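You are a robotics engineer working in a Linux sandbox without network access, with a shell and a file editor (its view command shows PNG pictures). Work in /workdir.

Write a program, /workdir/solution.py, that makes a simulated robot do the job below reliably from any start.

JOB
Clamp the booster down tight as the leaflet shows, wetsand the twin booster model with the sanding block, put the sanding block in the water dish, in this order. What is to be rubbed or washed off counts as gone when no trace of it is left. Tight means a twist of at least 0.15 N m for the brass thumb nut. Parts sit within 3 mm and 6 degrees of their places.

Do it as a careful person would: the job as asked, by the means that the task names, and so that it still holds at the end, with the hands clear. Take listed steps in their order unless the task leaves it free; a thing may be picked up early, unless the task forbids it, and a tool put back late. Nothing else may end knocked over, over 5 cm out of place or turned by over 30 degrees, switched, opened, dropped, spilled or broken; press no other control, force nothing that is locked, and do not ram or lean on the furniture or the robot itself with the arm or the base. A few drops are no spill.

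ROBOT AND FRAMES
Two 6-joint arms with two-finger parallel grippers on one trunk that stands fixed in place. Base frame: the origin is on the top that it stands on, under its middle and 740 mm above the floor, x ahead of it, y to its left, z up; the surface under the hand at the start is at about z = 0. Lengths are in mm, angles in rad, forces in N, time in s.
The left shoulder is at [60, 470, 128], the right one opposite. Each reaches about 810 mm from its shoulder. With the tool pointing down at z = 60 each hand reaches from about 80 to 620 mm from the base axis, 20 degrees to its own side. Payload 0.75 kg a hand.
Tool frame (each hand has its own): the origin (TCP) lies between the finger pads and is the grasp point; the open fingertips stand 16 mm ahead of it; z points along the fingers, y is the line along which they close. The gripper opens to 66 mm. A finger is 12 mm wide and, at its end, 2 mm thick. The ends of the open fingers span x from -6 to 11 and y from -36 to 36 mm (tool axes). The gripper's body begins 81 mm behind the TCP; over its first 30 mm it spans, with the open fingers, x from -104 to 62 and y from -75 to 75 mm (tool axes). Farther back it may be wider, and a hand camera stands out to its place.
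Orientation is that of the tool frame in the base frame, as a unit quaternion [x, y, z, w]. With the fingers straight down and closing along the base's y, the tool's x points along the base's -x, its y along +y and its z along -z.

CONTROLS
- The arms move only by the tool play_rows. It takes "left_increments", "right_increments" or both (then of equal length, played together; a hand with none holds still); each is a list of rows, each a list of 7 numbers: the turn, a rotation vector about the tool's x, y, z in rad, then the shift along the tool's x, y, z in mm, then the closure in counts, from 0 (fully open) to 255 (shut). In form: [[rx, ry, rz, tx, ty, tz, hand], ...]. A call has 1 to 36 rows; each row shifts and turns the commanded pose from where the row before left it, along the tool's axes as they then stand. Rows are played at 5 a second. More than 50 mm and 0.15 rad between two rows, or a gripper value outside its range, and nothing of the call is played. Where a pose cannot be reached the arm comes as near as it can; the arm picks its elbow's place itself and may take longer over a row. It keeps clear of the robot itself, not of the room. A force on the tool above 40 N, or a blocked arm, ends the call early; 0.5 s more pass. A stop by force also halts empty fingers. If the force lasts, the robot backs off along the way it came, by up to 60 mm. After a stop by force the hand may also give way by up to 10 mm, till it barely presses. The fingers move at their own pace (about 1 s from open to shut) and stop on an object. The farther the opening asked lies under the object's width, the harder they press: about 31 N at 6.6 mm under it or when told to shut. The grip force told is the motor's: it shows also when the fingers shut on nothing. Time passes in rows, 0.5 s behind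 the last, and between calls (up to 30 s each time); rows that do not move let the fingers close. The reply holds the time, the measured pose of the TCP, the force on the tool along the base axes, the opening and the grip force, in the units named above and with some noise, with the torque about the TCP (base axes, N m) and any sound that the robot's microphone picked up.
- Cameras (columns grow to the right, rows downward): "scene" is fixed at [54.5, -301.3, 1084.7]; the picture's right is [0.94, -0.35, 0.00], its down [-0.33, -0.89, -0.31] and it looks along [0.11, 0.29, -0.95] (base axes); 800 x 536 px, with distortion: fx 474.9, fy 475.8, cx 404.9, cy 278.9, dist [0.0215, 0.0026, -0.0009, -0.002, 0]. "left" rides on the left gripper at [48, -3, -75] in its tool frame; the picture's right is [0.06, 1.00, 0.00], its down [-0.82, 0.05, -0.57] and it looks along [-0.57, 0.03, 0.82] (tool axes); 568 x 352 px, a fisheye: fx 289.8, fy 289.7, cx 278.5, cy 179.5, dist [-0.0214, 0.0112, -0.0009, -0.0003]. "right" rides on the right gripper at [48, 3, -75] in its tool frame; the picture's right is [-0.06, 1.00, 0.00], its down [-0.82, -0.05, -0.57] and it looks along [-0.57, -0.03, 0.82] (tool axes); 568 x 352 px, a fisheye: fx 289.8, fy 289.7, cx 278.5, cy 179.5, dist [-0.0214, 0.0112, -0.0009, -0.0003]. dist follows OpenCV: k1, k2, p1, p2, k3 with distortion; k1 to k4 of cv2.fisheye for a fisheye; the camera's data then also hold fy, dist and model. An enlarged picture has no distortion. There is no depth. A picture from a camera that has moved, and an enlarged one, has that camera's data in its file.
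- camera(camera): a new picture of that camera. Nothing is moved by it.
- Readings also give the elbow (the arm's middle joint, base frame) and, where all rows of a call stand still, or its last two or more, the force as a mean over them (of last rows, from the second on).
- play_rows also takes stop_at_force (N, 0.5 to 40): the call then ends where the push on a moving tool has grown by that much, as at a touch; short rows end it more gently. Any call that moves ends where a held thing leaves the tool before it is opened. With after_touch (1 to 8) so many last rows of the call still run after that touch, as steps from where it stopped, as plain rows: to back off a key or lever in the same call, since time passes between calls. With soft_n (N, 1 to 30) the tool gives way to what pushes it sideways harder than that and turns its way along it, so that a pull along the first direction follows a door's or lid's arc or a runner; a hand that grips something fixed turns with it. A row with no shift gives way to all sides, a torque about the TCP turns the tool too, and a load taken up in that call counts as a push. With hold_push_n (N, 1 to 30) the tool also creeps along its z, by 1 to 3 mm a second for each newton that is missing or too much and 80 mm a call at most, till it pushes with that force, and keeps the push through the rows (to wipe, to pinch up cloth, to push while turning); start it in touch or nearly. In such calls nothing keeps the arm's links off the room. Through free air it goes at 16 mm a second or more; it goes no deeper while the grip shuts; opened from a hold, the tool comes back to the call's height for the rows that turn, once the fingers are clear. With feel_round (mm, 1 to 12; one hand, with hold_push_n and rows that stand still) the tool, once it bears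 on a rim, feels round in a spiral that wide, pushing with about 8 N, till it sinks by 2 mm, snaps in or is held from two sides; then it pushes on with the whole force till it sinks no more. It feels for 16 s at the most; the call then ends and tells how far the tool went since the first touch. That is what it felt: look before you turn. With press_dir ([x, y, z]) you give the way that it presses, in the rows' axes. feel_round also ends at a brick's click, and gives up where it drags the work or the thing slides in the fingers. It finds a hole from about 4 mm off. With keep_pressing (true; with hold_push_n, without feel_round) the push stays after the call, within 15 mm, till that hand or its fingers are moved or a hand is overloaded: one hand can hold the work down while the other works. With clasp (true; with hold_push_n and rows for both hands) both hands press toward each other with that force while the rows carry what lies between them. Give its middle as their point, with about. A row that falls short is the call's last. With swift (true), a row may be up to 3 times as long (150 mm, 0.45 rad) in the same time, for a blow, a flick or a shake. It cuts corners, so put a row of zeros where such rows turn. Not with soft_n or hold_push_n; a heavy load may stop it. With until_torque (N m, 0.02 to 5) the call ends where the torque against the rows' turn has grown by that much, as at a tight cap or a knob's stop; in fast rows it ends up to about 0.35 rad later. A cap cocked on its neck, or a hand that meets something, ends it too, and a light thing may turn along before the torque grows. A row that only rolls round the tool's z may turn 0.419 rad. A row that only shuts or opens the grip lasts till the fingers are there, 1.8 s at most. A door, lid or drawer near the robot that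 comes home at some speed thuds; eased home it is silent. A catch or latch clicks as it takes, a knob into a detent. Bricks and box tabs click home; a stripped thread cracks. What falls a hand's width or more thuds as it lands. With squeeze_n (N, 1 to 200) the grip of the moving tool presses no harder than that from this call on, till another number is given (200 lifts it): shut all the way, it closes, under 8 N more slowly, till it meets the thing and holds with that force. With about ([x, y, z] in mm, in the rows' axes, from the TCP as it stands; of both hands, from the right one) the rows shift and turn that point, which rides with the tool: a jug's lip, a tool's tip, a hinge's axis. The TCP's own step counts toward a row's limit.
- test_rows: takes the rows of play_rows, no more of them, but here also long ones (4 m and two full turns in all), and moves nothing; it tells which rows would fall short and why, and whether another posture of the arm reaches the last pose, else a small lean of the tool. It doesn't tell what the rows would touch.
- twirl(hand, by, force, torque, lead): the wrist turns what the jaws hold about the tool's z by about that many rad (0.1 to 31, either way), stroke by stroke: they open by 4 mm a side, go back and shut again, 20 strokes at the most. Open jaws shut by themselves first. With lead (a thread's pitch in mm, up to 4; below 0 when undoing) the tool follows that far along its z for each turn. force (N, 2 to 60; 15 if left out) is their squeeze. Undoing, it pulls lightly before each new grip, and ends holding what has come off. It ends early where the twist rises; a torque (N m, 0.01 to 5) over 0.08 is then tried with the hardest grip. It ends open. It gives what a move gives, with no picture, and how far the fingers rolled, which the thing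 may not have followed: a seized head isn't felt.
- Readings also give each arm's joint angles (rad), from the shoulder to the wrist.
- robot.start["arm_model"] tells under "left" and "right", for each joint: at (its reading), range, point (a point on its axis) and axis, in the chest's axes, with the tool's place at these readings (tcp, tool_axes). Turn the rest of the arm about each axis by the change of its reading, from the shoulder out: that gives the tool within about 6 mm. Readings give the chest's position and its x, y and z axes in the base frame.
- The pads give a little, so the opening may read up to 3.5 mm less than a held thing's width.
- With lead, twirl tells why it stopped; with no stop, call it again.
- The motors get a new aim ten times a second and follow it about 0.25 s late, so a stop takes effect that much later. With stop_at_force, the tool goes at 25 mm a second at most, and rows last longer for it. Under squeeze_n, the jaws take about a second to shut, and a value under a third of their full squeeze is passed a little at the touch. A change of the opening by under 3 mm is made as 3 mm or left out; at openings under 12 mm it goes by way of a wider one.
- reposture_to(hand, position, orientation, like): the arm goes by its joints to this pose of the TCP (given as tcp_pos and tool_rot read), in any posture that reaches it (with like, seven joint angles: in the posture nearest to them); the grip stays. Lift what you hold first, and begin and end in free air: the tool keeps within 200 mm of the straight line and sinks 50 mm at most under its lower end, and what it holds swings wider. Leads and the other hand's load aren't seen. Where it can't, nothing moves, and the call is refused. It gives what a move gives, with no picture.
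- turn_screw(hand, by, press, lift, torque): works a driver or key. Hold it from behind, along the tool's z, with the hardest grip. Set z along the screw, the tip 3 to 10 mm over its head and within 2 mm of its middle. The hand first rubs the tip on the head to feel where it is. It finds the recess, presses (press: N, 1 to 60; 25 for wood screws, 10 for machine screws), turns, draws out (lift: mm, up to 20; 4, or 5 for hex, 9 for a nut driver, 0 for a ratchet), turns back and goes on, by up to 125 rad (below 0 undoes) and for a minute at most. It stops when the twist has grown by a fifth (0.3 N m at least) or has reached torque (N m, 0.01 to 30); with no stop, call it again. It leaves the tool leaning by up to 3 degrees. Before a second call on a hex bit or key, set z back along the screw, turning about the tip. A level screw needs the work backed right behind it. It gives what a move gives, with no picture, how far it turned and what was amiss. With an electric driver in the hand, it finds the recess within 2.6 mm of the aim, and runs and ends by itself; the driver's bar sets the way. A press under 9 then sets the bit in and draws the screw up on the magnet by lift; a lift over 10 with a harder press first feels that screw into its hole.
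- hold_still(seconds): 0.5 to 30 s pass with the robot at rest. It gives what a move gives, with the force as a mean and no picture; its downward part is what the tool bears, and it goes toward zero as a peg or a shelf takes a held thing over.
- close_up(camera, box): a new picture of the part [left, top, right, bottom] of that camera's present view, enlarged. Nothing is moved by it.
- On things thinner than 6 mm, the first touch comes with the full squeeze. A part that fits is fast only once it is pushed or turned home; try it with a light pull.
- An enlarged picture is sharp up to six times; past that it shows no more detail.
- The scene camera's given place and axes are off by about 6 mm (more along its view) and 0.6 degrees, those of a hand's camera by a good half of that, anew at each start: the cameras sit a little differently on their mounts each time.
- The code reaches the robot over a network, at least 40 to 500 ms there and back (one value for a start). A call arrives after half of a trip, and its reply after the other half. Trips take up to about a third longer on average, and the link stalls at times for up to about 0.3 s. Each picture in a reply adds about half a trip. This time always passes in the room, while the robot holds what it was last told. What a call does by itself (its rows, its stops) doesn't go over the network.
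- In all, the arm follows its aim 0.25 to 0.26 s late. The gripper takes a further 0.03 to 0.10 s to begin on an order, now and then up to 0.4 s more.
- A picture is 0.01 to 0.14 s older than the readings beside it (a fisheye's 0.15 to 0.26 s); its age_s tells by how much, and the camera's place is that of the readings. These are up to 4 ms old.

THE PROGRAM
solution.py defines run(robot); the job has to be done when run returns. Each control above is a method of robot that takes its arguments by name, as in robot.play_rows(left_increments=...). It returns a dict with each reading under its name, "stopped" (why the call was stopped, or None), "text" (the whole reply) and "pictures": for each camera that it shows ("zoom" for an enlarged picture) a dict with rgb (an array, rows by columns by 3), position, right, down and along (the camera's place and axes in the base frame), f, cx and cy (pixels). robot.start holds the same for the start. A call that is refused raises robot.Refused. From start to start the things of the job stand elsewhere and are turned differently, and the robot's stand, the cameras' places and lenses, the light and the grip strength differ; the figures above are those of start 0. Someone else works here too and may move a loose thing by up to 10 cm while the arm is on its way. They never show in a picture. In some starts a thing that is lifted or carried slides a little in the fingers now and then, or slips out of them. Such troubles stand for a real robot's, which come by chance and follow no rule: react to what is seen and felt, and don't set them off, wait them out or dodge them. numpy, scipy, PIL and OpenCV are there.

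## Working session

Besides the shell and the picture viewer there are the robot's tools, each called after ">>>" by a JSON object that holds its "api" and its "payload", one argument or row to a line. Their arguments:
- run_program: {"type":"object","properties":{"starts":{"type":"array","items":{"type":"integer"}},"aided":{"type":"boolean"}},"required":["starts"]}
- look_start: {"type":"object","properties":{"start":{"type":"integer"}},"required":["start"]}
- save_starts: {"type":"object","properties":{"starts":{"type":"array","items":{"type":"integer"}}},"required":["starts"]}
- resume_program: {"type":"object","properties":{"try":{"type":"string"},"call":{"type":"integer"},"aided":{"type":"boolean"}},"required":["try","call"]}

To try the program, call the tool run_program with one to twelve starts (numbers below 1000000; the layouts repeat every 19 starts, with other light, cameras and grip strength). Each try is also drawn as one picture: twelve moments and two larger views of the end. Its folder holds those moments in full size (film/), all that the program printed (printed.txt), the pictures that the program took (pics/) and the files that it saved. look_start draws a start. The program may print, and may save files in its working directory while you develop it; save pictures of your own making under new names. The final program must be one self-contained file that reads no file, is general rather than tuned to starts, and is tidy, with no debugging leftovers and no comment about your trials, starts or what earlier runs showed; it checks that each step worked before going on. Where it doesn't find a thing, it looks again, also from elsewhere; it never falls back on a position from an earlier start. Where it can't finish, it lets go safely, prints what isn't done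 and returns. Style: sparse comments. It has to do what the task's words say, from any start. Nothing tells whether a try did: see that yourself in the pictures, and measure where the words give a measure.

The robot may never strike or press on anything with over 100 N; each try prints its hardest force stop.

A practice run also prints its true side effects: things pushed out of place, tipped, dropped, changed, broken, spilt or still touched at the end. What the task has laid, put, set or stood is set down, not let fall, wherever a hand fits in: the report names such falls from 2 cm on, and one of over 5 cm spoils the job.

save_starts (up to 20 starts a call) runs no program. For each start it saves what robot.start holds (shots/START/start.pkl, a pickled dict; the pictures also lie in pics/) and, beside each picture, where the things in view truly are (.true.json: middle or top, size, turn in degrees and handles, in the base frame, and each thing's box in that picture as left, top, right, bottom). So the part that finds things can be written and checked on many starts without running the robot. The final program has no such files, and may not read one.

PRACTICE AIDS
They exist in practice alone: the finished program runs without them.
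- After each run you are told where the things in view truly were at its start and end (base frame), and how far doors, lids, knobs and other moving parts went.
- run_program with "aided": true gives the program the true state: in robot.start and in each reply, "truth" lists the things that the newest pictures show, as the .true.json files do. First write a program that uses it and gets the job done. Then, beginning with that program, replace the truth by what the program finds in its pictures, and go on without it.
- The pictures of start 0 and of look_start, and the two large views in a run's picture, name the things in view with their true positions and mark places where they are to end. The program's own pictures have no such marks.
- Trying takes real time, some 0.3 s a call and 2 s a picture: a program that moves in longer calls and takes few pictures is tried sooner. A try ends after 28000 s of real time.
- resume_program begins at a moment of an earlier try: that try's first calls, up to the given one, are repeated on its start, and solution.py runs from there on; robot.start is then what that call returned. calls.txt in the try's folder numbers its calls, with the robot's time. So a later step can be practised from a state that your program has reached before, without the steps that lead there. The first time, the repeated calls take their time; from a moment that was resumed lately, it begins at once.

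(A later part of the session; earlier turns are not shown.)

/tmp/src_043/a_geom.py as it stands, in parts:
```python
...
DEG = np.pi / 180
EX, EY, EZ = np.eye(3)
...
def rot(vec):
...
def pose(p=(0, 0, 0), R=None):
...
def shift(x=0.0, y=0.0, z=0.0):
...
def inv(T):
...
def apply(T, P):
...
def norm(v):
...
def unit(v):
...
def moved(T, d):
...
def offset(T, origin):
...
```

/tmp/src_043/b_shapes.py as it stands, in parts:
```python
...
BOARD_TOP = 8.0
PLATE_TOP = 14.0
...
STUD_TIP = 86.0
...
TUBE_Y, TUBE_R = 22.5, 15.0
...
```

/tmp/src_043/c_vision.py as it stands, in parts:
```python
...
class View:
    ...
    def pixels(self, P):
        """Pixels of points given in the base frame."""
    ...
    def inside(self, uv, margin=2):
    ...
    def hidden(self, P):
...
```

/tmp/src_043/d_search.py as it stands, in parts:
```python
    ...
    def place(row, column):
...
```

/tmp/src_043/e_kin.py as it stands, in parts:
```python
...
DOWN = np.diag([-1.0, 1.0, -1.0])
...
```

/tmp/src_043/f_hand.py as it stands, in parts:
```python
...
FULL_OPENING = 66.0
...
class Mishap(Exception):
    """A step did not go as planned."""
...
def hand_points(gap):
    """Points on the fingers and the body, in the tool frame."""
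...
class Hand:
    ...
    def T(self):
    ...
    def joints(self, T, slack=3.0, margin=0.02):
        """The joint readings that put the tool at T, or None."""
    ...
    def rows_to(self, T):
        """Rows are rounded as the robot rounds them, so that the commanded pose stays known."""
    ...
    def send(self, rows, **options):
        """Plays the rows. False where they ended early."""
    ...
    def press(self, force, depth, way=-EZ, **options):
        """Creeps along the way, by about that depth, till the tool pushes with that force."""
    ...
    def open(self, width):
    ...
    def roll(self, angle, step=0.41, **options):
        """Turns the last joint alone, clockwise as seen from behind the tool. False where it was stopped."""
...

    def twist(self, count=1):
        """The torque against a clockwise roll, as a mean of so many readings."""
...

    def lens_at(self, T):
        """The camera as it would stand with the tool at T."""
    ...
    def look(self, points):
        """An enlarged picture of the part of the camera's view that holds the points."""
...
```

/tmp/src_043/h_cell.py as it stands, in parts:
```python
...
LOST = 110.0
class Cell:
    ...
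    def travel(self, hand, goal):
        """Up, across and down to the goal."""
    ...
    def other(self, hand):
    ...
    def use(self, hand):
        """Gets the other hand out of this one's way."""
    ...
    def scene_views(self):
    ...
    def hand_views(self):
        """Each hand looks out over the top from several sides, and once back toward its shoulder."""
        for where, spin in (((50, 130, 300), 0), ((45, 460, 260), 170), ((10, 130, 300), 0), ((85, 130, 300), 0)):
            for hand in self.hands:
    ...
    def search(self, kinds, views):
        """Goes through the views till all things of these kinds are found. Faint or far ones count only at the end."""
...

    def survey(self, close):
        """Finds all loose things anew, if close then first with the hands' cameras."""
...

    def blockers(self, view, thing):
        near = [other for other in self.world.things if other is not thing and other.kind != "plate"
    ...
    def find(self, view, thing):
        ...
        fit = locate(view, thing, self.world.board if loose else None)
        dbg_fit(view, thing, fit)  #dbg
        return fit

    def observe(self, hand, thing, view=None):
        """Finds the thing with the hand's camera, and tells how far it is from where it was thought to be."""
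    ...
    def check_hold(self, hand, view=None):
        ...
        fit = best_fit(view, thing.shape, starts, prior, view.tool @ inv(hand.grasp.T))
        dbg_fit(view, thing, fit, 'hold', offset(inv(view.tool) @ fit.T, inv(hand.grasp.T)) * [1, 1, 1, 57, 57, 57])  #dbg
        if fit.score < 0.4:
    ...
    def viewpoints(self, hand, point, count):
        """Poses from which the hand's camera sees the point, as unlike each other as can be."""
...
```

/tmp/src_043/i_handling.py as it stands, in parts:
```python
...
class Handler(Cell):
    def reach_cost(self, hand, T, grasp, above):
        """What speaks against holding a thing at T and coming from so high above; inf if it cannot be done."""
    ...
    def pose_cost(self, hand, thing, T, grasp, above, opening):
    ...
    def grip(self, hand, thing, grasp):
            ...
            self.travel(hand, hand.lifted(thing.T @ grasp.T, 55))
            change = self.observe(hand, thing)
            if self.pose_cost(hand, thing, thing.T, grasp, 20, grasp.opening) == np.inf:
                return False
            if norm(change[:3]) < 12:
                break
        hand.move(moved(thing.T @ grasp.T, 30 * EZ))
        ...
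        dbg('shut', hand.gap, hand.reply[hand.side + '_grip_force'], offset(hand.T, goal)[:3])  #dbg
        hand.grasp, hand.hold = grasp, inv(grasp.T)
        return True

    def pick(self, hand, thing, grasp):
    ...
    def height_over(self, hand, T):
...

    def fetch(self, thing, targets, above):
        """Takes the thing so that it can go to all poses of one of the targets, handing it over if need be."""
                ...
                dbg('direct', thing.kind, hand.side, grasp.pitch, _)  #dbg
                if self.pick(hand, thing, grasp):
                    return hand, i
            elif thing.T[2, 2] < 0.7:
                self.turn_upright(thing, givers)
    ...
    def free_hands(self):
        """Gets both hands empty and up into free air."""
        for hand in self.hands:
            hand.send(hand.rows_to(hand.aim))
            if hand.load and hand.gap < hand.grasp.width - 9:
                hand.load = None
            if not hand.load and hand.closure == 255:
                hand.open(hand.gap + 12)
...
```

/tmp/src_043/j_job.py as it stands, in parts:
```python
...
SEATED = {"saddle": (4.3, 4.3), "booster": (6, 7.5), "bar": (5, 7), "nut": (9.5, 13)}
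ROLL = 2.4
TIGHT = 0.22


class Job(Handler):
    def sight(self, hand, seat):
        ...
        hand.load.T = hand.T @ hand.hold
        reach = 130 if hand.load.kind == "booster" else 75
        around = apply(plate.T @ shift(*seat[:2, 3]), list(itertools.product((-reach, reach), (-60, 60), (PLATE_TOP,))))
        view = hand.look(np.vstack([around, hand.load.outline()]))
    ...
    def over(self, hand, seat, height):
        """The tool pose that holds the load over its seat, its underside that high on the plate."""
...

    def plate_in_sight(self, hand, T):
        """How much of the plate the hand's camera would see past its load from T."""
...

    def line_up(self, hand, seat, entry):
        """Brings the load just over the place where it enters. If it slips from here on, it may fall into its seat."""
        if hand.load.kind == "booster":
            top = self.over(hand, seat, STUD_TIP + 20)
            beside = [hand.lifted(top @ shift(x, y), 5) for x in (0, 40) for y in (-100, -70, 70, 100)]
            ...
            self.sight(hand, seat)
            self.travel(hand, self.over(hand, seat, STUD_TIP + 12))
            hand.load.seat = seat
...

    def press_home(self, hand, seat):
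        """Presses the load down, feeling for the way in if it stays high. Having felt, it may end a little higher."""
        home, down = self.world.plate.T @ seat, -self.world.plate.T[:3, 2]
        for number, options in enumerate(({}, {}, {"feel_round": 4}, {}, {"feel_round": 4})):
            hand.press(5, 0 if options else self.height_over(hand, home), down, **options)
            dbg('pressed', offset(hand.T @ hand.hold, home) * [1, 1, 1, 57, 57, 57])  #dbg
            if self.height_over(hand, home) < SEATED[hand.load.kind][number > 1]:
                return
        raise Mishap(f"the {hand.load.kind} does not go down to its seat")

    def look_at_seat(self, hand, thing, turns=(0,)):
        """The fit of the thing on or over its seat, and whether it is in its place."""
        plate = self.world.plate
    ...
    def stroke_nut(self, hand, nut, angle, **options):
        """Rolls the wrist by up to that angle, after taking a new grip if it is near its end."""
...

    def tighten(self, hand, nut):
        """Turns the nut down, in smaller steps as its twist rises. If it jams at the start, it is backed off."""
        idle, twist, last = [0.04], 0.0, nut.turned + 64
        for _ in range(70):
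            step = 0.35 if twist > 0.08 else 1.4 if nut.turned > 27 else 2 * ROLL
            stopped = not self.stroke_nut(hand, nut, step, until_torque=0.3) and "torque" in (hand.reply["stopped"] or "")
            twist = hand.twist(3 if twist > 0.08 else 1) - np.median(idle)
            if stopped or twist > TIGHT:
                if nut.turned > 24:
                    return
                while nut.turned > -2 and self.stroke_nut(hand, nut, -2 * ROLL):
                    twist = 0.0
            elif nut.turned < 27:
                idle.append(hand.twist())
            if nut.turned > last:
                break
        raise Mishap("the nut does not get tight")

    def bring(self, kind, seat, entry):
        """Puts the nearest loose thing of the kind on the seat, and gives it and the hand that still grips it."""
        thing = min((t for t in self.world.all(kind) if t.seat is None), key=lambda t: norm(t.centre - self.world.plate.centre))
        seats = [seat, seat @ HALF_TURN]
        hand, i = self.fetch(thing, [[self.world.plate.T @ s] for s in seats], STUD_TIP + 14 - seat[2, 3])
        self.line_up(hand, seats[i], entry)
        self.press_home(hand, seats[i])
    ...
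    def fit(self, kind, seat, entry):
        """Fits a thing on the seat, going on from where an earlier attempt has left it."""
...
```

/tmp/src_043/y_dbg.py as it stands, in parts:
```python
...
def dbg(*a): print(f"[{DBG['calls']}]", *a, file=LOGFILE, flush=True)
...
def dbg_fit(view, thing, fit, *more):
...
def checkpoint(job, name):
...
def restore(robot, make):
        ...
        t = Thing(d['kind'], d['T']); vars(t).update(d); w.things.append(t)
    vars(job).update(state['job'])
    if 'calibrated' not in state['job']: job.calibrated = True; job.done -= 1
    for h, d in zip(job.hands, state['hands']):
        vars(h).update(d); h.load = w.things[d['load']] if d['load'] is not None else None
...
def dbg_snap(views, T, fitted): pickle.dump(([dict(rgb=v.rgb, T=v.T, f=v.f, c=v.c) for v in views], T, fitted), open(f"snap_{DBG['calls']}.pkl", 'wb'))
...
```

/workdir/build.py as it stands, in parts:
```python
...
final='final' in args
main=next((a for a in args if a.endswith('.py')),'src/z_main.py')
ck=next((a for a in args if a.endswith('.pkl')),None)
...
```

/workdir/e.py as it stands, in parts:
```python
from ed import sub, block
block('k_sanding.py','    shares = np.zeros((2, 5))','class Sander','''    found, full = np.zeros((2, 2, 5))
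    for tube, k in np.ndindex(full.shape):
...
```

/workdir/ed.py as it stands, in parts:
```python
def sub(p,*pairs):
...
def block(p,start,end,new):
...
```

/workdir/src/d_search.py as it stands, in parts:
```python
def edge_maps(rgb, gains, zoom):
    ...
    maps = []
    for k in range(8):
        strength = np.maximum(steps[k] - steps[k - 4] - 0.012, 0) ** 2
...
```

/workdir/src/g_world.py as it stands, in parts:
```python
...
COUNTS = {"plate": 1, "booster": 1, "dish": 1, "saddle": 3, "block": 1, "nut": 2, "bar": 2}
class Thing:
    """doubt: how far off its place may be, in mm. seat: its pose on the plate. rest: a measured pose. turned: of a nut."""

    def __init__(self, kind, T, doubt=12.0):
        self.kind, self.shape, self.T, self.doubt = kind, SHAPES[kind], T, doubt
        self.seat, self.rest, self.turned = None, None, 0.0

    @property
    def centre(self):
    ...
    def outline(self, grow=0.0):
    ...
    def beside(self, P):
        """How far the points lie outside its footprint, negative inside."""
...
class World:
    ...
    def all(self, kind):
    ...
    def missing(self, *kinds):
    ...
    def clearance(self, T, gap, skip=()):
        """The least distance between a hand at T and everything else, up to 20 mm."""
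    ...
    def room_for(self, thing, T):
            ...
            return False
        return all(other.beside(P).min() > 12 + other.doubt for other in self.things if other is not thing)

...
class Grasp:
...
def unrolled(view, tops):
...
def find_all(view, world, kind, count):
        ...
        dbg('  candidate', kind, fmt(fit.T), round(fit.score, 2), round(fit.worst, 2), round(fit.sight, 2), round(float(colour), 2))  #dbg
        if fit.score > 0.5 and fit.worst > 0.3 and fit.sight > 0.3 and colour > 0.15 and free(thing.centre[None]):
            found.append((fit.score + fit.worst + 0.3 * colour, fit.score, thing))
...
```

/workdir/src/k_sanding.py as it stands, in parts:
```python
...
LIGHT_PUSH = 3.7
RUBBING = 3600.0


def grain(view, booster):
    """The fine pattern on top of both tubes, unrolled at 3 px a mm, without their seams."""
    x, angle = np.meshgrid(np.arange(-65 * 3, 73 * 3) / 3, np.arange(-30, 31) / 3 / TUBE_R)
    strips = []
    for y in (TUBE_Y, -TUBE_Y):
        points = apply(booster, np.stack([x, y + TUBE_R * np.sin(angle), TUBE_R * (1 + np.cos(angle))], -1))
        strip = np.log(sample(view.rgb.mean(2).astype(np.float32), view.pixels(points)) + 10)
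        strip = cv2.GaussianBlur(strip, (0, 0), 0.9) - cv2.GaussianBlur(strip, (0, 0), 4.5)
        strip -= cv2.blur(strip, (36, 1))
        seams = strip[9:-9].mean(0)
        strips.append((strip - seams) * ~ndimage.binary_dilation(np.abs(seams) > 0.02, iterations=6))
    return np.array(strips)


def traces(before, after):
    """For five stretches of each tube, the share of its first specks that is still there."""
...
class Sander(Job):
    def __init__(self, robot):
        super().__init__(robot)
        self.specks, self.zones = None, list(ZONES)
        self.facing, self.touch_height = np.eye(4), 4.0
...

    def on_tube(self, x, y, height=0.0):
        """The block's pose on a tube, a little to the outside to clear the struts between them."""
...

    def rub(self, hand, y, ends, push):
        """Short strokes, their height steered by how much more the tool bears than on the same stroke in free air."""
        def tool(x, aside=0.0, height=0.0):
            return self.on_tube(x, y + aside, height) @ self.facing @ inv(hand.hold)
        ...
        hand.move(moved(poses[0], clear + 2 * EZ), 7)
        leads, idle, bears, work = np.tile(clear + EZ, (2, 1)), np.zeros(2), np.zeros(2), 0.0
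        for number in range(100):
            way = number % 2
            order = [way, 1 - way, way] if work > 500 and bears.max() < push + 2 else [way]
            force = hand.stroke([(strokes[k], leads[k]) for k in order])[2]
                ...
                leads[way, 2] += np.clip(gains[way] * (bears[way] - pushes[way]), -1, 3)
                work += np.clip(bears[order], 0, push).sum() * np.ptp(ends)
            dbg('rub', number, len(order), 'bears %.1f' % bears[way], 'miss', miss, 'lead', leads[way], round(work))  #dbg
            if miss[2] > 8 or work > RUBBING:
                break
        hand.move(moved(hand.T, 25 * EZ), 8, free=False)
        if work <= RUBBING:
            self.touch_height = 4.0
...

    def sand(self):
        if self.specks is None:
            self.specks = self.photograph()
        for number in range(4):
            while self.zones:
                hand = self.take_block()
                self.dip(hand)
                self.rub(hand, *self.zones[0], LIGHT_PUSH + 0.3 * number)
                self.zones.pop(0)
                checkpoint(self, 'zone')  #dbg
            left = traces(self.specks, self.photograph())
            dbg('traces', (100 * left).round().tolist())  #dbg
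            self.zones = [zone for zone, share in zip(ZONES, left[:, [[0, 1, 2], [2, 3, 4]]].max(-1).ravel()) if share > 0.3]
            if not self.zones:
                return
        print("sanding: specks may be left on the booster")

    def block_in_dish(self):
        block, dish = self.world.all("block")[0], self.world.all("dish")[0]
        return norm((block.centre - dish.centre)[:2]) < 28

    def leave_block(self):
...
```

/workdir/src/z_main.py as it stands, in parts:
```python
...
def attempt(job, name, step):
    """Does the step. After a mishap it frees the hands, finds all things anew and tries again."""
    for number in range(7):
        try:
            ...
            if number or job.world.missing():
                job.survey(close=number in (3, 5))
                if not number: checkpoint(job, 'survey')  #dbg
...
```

```bash
cd /workdir && python - <<'E'
from ed import sub, block
# world
sub('g_world.py','''> 12 + other.doubt for''','''> 12 + min(other.doubt, 15) for''',
'''        if fit.score > 0.5 and fit.worst > 0.3 and fit.sight > 0.3 and colour > 0.15 and free(thing.centre[None]):''',
'''        ray = unit(thing.centre - view.T[:3, 3])
        known = any(norm(np.cross(other.centre - thing.centre, ray)) < 15 for other in world.all(kind))
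        if fit.score > 0.5 and fit.worst > 0.3 and fit.sight > 0.3 and colour > 0.15 and free(thing.centre[None]) and not known:''',
'''rest: a measured pose. turned: of a nut."""''','''rest: a measured pose."""''',
'''        self.seat, self.rest, self.turned = None, None, 0.0
''','''        self.seat, self.rest = None, None
        self.turned, self.twists = 0.0, []
''')
# cell
sub('h_cell.py','((45, 460, 260), 170)','((45, 460, 260), 160)',
'''        dbg_fit(view, thing, fit)  #dbg
''','''        if thing.kind == "booster":
            fit.T = by_seams(view, fit.T)
        dbg_fit(view, thing, fit)  #dbg
''',
'''        dbg_fit(view, thing, fit, 'hold',''','''        if thing.kind == "booster":
            fit.T = by_seams(view, fit.T, ways=[1])
        dbg_fit(view, thing, fit, 'hold',''')
block('h_cell.py','    def survey(self, close):','    def blockers(','''    def find_plate(self):
        """Looks at the plate till a view confirms its place."""
        plate = self.world.plate
        hand = self.use(self.hands[int(plate.centre[1] < 0)])
        hand.open(FULL_OPENING)
        for goal in self.viewpoints(hand, plate.centre, 3):
            self.travel(hand, goal)
            with contextlib.suppress(Mishap):
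                if norm(self.observe(hand, plate)[:2]) < 4:
                    return

    def survey(self, afresh, close):
        """Finds what is lost or, afresh, all loose things; if close, then first with the hands' cameras."""
        plate = self.world.plate
        if plate.doubt > 20 or afresh:
            self.find_plate()
        self.world.things = [thing for thing in self.world.things
                             if thing is plate or thing.seat is not None or not (afresh or thing.doubt == LOST)]
        views = [self.scene_views(), self.hand_views()][::-1 if close or self.side_view else 1]
        if self.world.missing() and not self.search(COUNTS, itertools.chain(*views)):
            raise Mishap("not all things are found")

''')
# handling
sub('i_handling.py','''            if self.pose_cost(hand, thing, thing.T, grasp, 20, grasp.opening) == np.inf:
                return False
            if norm(change[:3]) < 12:''','''            if norm(change[3:]) > 2 or self.pose_cost(hand, thing, thing.T, grasp, 20, grasp.opening) == np.inf:
                return False
            if norm(change[:3]) < 12:''',
'''        self.observe(hand, thing)
        if self.reach_cost(hand, thing.T, grasp, 0) == np.inf:
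            return False
        goal = thing.T @ grasp.T
''','''        if norm(self.observe(hand, thing)[3:]) > 2 or self.reach_cost(hand, thing.T, grasp, 0) == np.inf:
            return False
        fingers = apply(thing.T @ grasp.T, hand_points(round(grasp.opening)))
        over_board = fingers[self.world.board.beside(fingers) < 8, 2].min(initial=np.inf) - BOARD_TOP
        goal = moved(thing.T @ grasp.T, max(2.5 - over_board, 0) * EZ)
''','''hand.grasp, hand.hold = grasp, inv(grasp.T)
        return True''','''hand.grasp, hand.hold = grasp, inv(goal) @ thing.T
        return True''',
'''                if self.pick(hand, thing, grasp):
                    return hand, i
''','''                if thing.kind == "booster":
                    self.preview(hand, moved(targets[i][0] @ grasp.T, above * EZ))
                if self.pick(hand, thing, grasp):
                    return hand, i
''','''    def fetch(self, thing, targets, above):''','''    def preview(self, hand, T):
        """The empty hand finds the plate from where its load is going to hide it."""
        self.use(hand).open(FULL_OPENING)
        self.travel(hand, T)
        self.observe(hand, self.world.plate)

    def fetch(self, thing, targets, above):''',
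'''        """Gets both hands empty and up into free air."""
        for hand in self.hands:
            hand.send(hand.rows_to(hand.aim))
            if hand.load and hand.gap < hand.grasp.width - 9:
                hand.load = None
''','''        """Gets both hands empty and up into free air. A hand that is low over the plate may have shifted it."""
        for hand in self.hands:
            hand.send(hand.rows_to(hand.aim))
            for plate in self.world.all("plate"):
                if plate.beside(hand.T[:3, 3]) < 20 and hand.T[2, 3] < 135:
                    plate.doubt = max(plate.doubt, 35.0)
            if hand.load and hand.gap < hand.grasp.width - 9:
                hand.load.doubt, hand.load = LOST, None
''')
# job
sub('j_job.py','''        reach = 130 if hand.load.kind == "booster" else 75
        around = apply(plate.T @ shift(*seat[:2, 3]), list(itertools.product((-reach, reach), (-60, 60), (PLATE_TOP,))))''',
'''        around = apply(plate.T @ shift(*seat[:2, 3]), list(itertools.product((-75, 75), (-60, 60), (PLATE_TOP,))))''',
'TIGHT = 0.22','TIGHT = 0.195\nTWIST_PER_RAD = 0.1')
block('j_job.py','    def plate_in_sight(','    def line_up(','')
block('j_job.py','            top = self.over(hand, seat, STUD_TIP + 20)','            self.travel(hand, self.over(hand, seat, STUD_TIP + 12))','')
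block('j_job.py','    def press_home(','    def look_at_seat(','''    def press_home(self, hand, seat):
        """Presses the load down and, unless it is the brittle booster, feels for the way in if it stays high."""
        home, down, kind = self.world.plate.T @ seat, -self.world.plate.T[:3, 2], hand.load.kind
        force, feeling = (3, {}) if kind == "booster" else (5, {"feel_round": 4})
        for number, options in enumerate(({}, {}, feeling, {}, feeling)):
            hand.press(force, 0 if options else self.height_over(hand, home), down, **options)
            dbg('pressed', offset(hand.T @ hand.hold, home) * [1, 1, 1, 57, 57, 57])  #dbg
            if self.height_over(hand, home) < SEATED[kind][number > 1]:
                return
        raise Mishap(f"the {kind} does not go down to its seat")

''')
block('j_job.py','    def tighten(','    def bring(','''    def tighten(self, hand, nut):
        """Turns the nut down, in smaller steps as its twist rises. If it jams at the start, it is backed off."""
        idle, last = [0.04], nut.turned + 64
        while nut.turned < last:
            snug = max((twist for _, twist in nut.twists[-3:]), default=0) > 0.085
            before, there = nut.turned, hand.T[:3, 3]
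            step = 0.3 if snug else 1.0 if nut.turned > 32 else min(2 * ROLL, 33 - nut.turned)
            stopped = not self.stroke_nut(hand, nut, step, until_torque=0.3) and "torque" in (hand.reply["stopped"] or "")
            if nut.turned > 27:
                nut.twists.append((nut.turned, hand.twist() - np.median(idle)))
                dbg('twist', round(present_twist(nut), 3))  #dbg
                if stopped or present_twist(nut) > TIGHT:
                    return
                if snug and norm((hand.T[:3, 3] - there)[:2]) > 3.5 + 2 * abs(hand.rolled + ROLL < 0.5):
                    raise Mishap("the nut rolls out of the fingers")
            elif stopped or hand.twist() > TIGHT + 0.08:
                while nut.turned > -2 and self.stroke_nut(hand, nut, -2 * ROLL):
                    last -= 2
            else:
                idle.append(hand.twist())
            last -= 2 * (nut.turned < before + 0.1)
        raise Mishap("the nut does not get tight")

''')
sub('j_job.py','''class Job(Handler):''','''def present_twist(nut):
    """The nut's last three twists, each carried on to its present turn, as a mean."""
    turned, twists = np.array([(0, 0)] * 3 + nut.twists)[-3:].T
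    return np.mean(twists + TWIST_PER_RAD * np.minimum(nut.turned - turned, 0.6))


class Job(Handler):''')
block('f_hand.py','    def twist(self','    def lens_at(','''    def twist(self):
        """The torque against a clockwise roll."""
        return -self.read[:3, 2] @ self.reply[f"{self.side}_wrist_torque"]

''')
sub('z_main.py','''After a mishap it frees the hands, finds all things anew and tries again.''','''After a mishap it frees the hands, looks again and tries again.''',
'range(7)','range(8)','job.survey(close=number in (3, 5))','job.survey(afresh=number in (3, 5, 7), close=number in (3, 4, 7))')
E
cat > t44.py <<'E'
import re,glob,numpy as np
for f in sorted(glob.glob('runs/04[13]_*/log.txt')):
    seq=[];idle=[.04];last=-1
    def show():
        out=[]
        for i,(t,w,p) in enumerate(seq):
            s=np.array([(0,0)]*3+[(a,b-np.median(idle)) for a,b,_ in seq[:i+1]])[-3:].T
            e=np.mean(s[1]+.1*np.minimum(t-s[0],.6))
            if t>35: out.append(f"{t:.1f}:{w-np.median(idle):.2f}>{e:.2f}{'*' if e>.195 else ''}({np.linalg.norm(p-seq[i-1][2]):.1f})")
        print(f[14:18],f'{np.median(idle):.3f}',' '.join(out))
    for l in open(f):
        m=re.search(r'nut (\S+) at \[(.*?)\].* twist (\S+)',l)
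        if m:
            t,w=float(m[1]),float(m[3])
            if t<last-5: show();seq=[];idle=[.04]
            last=t
            if t<27: idle.append(w)
            else: seq.append((t,w,np.array(m[2].split()[:2],float)))
    if seq: show()
E
python t44.py
```

```text
120/ 0.060 36.0:-0.01>0.02(0.1) 36.6:-0.03>0.03(0.2) 38.0:-0.01>0.02(0.2) 39.4:0.04>0.04(0.9) 40.8:0.18>0.11(0.4) 41.1:0.21>0.17(0.1) 41.4:0.21>0.23*(1.4) 41.8:0.25>0.26*(0.4)
120/ 0.035 36.3:-0.01>0.04(0.6) 37.0:0.02>0.05(0.4) 38.3:0.12>0.09(2.1) 38.7:0.14>0.13(0.3) 39.0:0.20>0.18(0.6) 39.4:0.18>0.21*(0.3) 39.7:0.29>0.25*(0.1)
21/l 0.050 35.9:0.00>0.05(2.5) 37.3:0.08>0.08(2.2) 37.7:-0.04>0.05(0.7) 39.0:0.11>0.09(2.7) 39.4:0.15>0.11(0.4) 39.7:0.16>0.17(0.2) 40.0:0.24>0.21*(0.3) 40.4:0.26>0.25*(0.5) 40.7:0.35>0.31*(0.4)
21/l 0.040 36.4:0.04>0.07(0.2) 37.0:0.08>0.08(0.1) 37.3:0.07>0.09(0.8) 38.7:0.19>0.15(0.9) 39.0:0.26>0.20*(0.2) 39.4:0.29>0.28*(0.2)
114/ 0.040 35.8:-0.04>0.03(0.1) 36.4:0.01>0.03(0.4) 37.8:0.02>0.04(0.6) 39.1:0.12>0.09(0.5) 39.5:0.17>0.14(0.1) 39.8:0.22>0.20*(0.3) 40.2:0.26>0.25*(0.2) 40.5:0.32>0.30*(0.4)
114/ 0.060 36.1:-0.03>0.02(0.3) 36.7:-0.01>0.03(0.2) 38.1:0.11>0.06(0.9) 38.4:0.07>0.09(0.1) 39.8:0.28>0.19(0.6)
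117/ 0.040 35.8:0.02>0.03(0.8) 36.4:-0.03>0.03(0.7) 37.8:0.01>0.04(1.7) 39.2:0.18>0.09(2.8) 39.6:0.19>0.16(0.7) 39.9:0.24>0.23*(0.5) 40.2:0.07>0.20*(2.4) 41.2:-0.05>0.13(3.9)
119/ 0.040 36.1:0.01>0.03(1.0) 37.5:0.04>0.05(0.7) 38.1:0.05>0.07(0.3) 39.4:0.11>0.11(1.3) 39.8:0.19>0.15(0.3) 40.1:0.18>0.19(0.1) 40.4:0.21>0.22*(0.4) 40.8:0.30>0.26*(0.9)
119/ 0.045 35.8:-0.00>0.04(1.7) 37.2:0.07>0.06(1.7) 37.8:0.09>0.09(0.7) 38.2:0.06>0.11(2.7) 39.6:-0.01>0.08(9.7) 40.8:-0.17>-0.00(18.3)
123/ 0.050 35.5:0.00>0.04(1.4) 36.2:0.00>0.04(0.4) 37.6:0.04>0.05(2.5) 38.9:0.09>0.08(2.0) 39.3:0.16>0.13(0.5) 39.6:0.16>0.17(0.6) 40.0:0.20>0.21*(0.4) 40.3:0.24>0.23*(0.4) 40.6:0.14>0.22*(3.0) 41.0:0.11>0.20*(11.2) 41.3:-0.03>0.10(9.5) 42.7:-0.03>0.06(26.5) 43.3:-0.28>-0.07(10.5)
123/ 0.040 35.1:0.03>0.06(1.5) 35.8:0.02>0.06(0.4) 37.1:0.01>0.06(2.9) 38.5:0.14>0.10(2.2) 38.9:0.16>0.14(0.6) 39.2:0.22>0.20*(0.7) 39.6:0.28>0.25*(0.6)
130/ 0.040 35.6:0.01>0.03(1.4) 36.3:-0.01>0.02(0.5) 37.6:0.06>0.06(0.9) 39.0:0.10>0.09(0.2) 39.4:0.16>0.14(0.3) 39.7:0.22>0.19(0.1) 40.0:0.23>0.23*(0.4) 40.4:0.12>0.22*(4.4) 40.8:-0.05>0.13(1.5) 41.6:-0.08>0.04(17.2)
130/ 0.050 35.2:-0.03>-0.00(0.8) 35.9:-0.02>0.01(0.2) 37.2:0.02>0.03(0.8) 38.6:0.17>0.10(0.3) 39.0:0.15>0.15(0.1) 39.3:0.18>0.20*(0.1) 39.6:0.27>0.23*(0.5) 40.0:0.10>0.22*(4.6) 40.6:0.32>0.27*(3.6)
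131/ 0.035 36.2:-0.02>0.07(1.5) 37.5:0.04>0.07(1.4) 38.2:0.04>0.06(0.5) 39.5:0.17>0.12(2.5) 39.9:0.23>0.17(0.6) 40.2:0.31>0.27*(0.4) 40.5:0.36>0.33*(0.4)
131/ 0.040 36.3:-0.01>0.03(0.9) 36.9:0.01>0.04(0.3) 38.3:0.12>0.08(1.3) 38.6:0.17>0.13(0.2) 39.0:0.26>0.22*(0.3) 39.3:0.27>0.26*(0.2)
132/ 0.030 36.1:0.00>0.06(1.0) 37.5:0.01>0.05(0.9) 38.1:0.08>0.07(0.1) 39.4:0.16>0.12(0.6) 39.8:0.19>0.18(0.1) 40.1:0.27>0.24*(0.1) 40.4:0.26>0.27*(0.1) 40.8:0.39>0.34*(0.2)
132/ 0.040 36.3:0.03>0.07(2.0) 37.0:0.07>0.08(0.8) 38.3:0.15>0.12(2.6) 38.7:0.18>0.17(0.3) 39.0:0.25>0.22*(0.2) 39.4:0.31>0.28*(0.2)
202/ 0.030 35.8:-0.01>0.07(0.5) 36.5:-0.01>0.04(0.4) 37.8:0.07>0.06(0.9) 39.2:0.19>0.12(0.2) 39.6:0.21>0.19(0.1) 39.9:0.24>0.24*(0.0) 40.2:0.30>0.28*(0.3)
202/ 0.050 35.4:-0.05>0.03(1.2) 36.0:-0.03>0.01(0.8) 37.4:0.02>0.02(3.4) 38.8:0.12>0.08(3.7) 39.1:0.17>0.13(0.6) 39.4:0.21>0.20*(0.6) 39.8:0.27>0.25*(0.7)
```

```bash
cd /workdir && python - <<'E'
from ed import sub, block
block('j_job.py','    def tighten(','    def bring(','''    def tighten(self, hand, nut):
        """Turns the nut down, in smaller steps as its twist rises. If it jams at the start, it is backed off."""
        idle, last = [0.04], nut.turned + 64
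        for _ in range(70):
            snug = max((twist for _, twist in nut.twists[-3:]), default=0) > 0.085
            step = 0.3 if snug else np.clip(34 - nut.turned, 1, 2 * ROLL)
            stopped = not self.stroke_nut(hand, nut, step, until_torque=0.3) and "torque" in (hand.reply["stopped"] or "")
            if nut.turned > 27:
                nut.twists.append((nut.turned, hand.twist() - np.median(idle)))
                dbg('twist', round(present_twist(nut), 3))  #dbg
                if stopped or present_twist(nut) > TIGHT:
                    return
            elif stopped or hand.twist() > TIGHT + 0.08:
                while nut.turned > -2 and self.stroke_nut(hand, nut, -2 * ROLL):
                    pass
            else:
                idle.append(hand.twist())
            if nut.turned > last:
                break
        raise Mishap("the nut does not get tight")

''')
block('k_sanding.py','def grain(','def traces(','''def grain(view, booster):
    """The fine pattern on top of both tubes, unrolled at 3 px a mm, without their seams."""
    strips, seen = unrolled(view, tube_tops(booster, np.arange(-65 * 3, 73 * 3) / 3, np.arange(-30, 31) / 3 / TUBE_R))
    for strip, mask in zip(strips, seen):
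        strip[:] = cv2.GaussianBlur(strip, (0, 0), 0.9) - cv2.GaussianBlur(strip, (0, 0), 4.5)
        strip -= cv2.blur(strip, (36, 1))
        seams = strip[9:-9].mean(0)
        strip[:] = (strip - seams) * mask * ~ndimage.binary_dilation(np.abs(seams) > 0.02, iterations=6)
    return strips.astype(np.float32)


''')
block('k_sanding.py','        self.specks, self.zones = None','    def on_tube(','''        self.specks, self.due, self.rounds = None, dict.fromkeys(ZONES, RUBBING), 0
        self.facing, self.touch_height = np.eye(4), 4.0

    def photograph(self):
        """Two pictures of the tubes' grain, by the hand that can look most squarely down on them."""
        booster = self.world.all("booster")[0]
        tops = tube_tops(booster.T, np.linspace(-62, 70, 5), [0]).reshape(-1, 3)

        def squareness(way):
            lens = way[0].lens_at(way[1])
            return (unit(lens.T[:3, 3] - tops)[:, 2] * lens.inside(lens.pixels(tops), 25) * ~lens.hidden(tops)).min()

        for hand in self.hands:
            hand.open(FULL_OPENING)
        spots = [pose(booster.centre * [1, 1, 0], rot(EZ * bearing * DEG)) @ pose((-back, 0, height), DOWN)
                 for bearing, back, height in itertools.product(range(0, 360, 15), range(-10, 200, 30), (150, 190))]
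        ways = sorted(((hand, T) for hand in self.hands for T in spots if hand.joints(T, 15, 0.2) is not None), key=squareness)
        hand, goal = next(way for way in ways[::-1] if self.world.clearance(way[1], FULL_OPENING) > 15)
        self.travel(self.use(hand), goal)
        fit = self.find(hand.look(booster.outline(4)), booster)
        if fit.score < 0.35:
            raise Mishap("the booster is not where it was seen")
        views = [hand.look(tube_tops(fit.T, (-68, 76), (-1, 1)).reshape(-1, 3)) for _ in range(2)]
        dbg_snap(views, booster.T, fit.T); dbg('photo', hand.side, squareness((hand, goal)))  #dbg
        return np.array([grain(view, fit.T) for view in views])

''')
sub('k_sanding.py','''    def rub(self, hand, y, ends, push):
        """Short strokes, their height steered by how much more the tool bears than on the same stroke in free air."""
''','''    def rub(self, hand, zone):
        """Short strokes, their height steered by how much more the tool bears than on the same stroke in free air."""
        (y, ends), push, due = zone, LIGHT_PUSH, self.due[zone]

''','''        leads, idle, bears, work = np.tile(clear + EZ, (2, 1)), np.zeros(2), np.zeros(2), 0.0''','''        leads, idle, bears = np.tile(clear + EZ, (2, 1)), np.zeros(2), np.zeros(2)''',
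'if work > 500 and','if due - self.due[zone] > 500 and','work += np.clip','self.due[zone] -= np.clip','round(work))','round(self.due[zone]))',
'or work > RUBBING:','or self.due[zone] <= 0:','if work <= RUBBING:','if self.due[zone] > 0:')
block('k_sanding.py','    def sand(self):','    def block_in_dish','''    def sand(self):
        """Too much rubbing wears through the primer, so only stretches with specks left get a little more."""
        if self.specks is None:
            self.specks = self.photograph()
        for self.rounds in range(self.rounds, 3):
            for zone in ZONES:
                if self.due[zone] > 0:
                    hand = self.take_block()
                    self.dip(hand)
                    self.rub(hand, zone)
                    checkpoint(self, 'zone')  #dbg
            self.leave_block()
            left = traces(self.specks, self.photograph())
            dbg('traces', (100 * left).round().tolist())  #dbg
            specked = left[:, [[0, 1, 2], [2, 3, 4]]].max(-1).ravel() > 0.35
            if not specked.any():
                return
            self.due = dict(zip(ZONES, specked * RUBBING / 4))
        print("Not done: specks may be left on the booster")

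''')
sub('k_sanding.py','''RUBBING = 3600.0''','''RUBBING = 3600.0  # push times way for each zone, in N mm''')
sub('y_dbg.py',"""    vars(job).update(state['job'])
""","""    vars(job).update(state['job'])
    if 'zones' in state['job']: job.specks = None
""")
E
python build.py && grep -n "scene_lens\|scene_close_up\|clear_the_view" src/*.py | cut -c1-120
```

```text
2124 lines
src/h_cell.py:14:        self.scene_lens, self.scene_shift = View(robot.start["pictures"]["scene"]), np.zeros(3)
src/h_cell.py:15:        self.side_view = self.scene_lens.T[2, 2] > -0.82
src/h_cell.py:77:    def scene_close_up(self, low, high):
src/h_cell.py:82:    def clear_the_view(self, degrees):
src/h_cell.py:89:            self.clear_the_view(degrees)
src/h_cell.py:90:            yield mosaic(self.scene_lens, self.scene_close_up)
src/y_dbg.py:37:    state = dict(calls=DBG['calls'], name=name, board=w.board.T, things=[keep(t, ('shape',)) for t in w.
```

```bash
cd /workdir && ls && wc -l src/*.py solution.py && cat build.py && ls runs | tail -30
```

```text
build.py
calib.py
dev.py
e.py
ed.py
exp.py
exp2.py
exp3.py
exp4.py
exp5.py
exp6.py
exp7.py
exp8.py
exp9.py
lg.sh
mont.py
off.py
pics
rub.py
runs
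sf.py
shots
show.py
snap.py
solution.py
src
start0
t1.py
t10.py
t11.py
t12.py
t13.py
t14.py
t15.py
t16.py
t17.py
t18.py
t19.py
t2.py
t20.py
t21.py
t22.py
t23.py
t24.py
t25.py
t26.py
t27.py
t28.py
t29.py
t3.py
t30.py
t31.py
t32.py
t4.py
t40.py
t41.py
t42.py
t43.py
t44.py
t5.py
t6.py
t7.py
t8.py
t9.py
v
   190 src/a_geom.py
   108 src/b_shapes.py
    41 src/base0.py
   156 src/c_vision.py
   121 src/d_search.py
    77 src/e_kin.py
   223 src/f_hand.py
   306 src/g_world.py
   263 src/h_cell.py
   225 src/i_handling.py
   173 src/j_job.py
   181 src/k_sanding.py
    32 src/x0.py
    61 src/y_dbg.py
    40 src/z_main.py
  2124 solution.py
  4321 total
import sys,glob,base64,re
args=sys.argv[1:]
final='final' in args
main=next((a for a in args if a.endswith('.py')),'src/z_main.py')
ck=next((a for a in args if a.endswith('.pkl')),None)
parts=[open(f).read() for f in sorted(glob.glob('src/[a-y]_*.py'))]+[open(main).read()]
if final:
    src=''.join(p for p in parts if not p.startswith('#dbgfile'))
    src=''.join(l.replace('#final ','') for l in src.splitlines(True) if '#dbg' not in l)
else:
    src=''.join(parts)
    if ck: src=src.replace('RESUME = None','RESUME = %r'%base64.b64encode(open(ck,'rb').read()).decode())
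compile(src,'solution.py','exec');open('solution.py','w').write(src);print(len(src.splitlines()),'lines')
036_start103
036_start104
036_start105
036_start106
036_start107
036_start108
036_start109
036_start110
036_start111
040_start110
041_start120
041_start21
042_start109
042_start13
042_start2
042_start202
042_start222
042_start223
043_start109
043_start114
043_start115
043_start117
043_start118
043_start119
043_start123
043_start130
043_start131
043_start132
043_start202
043_start222
```

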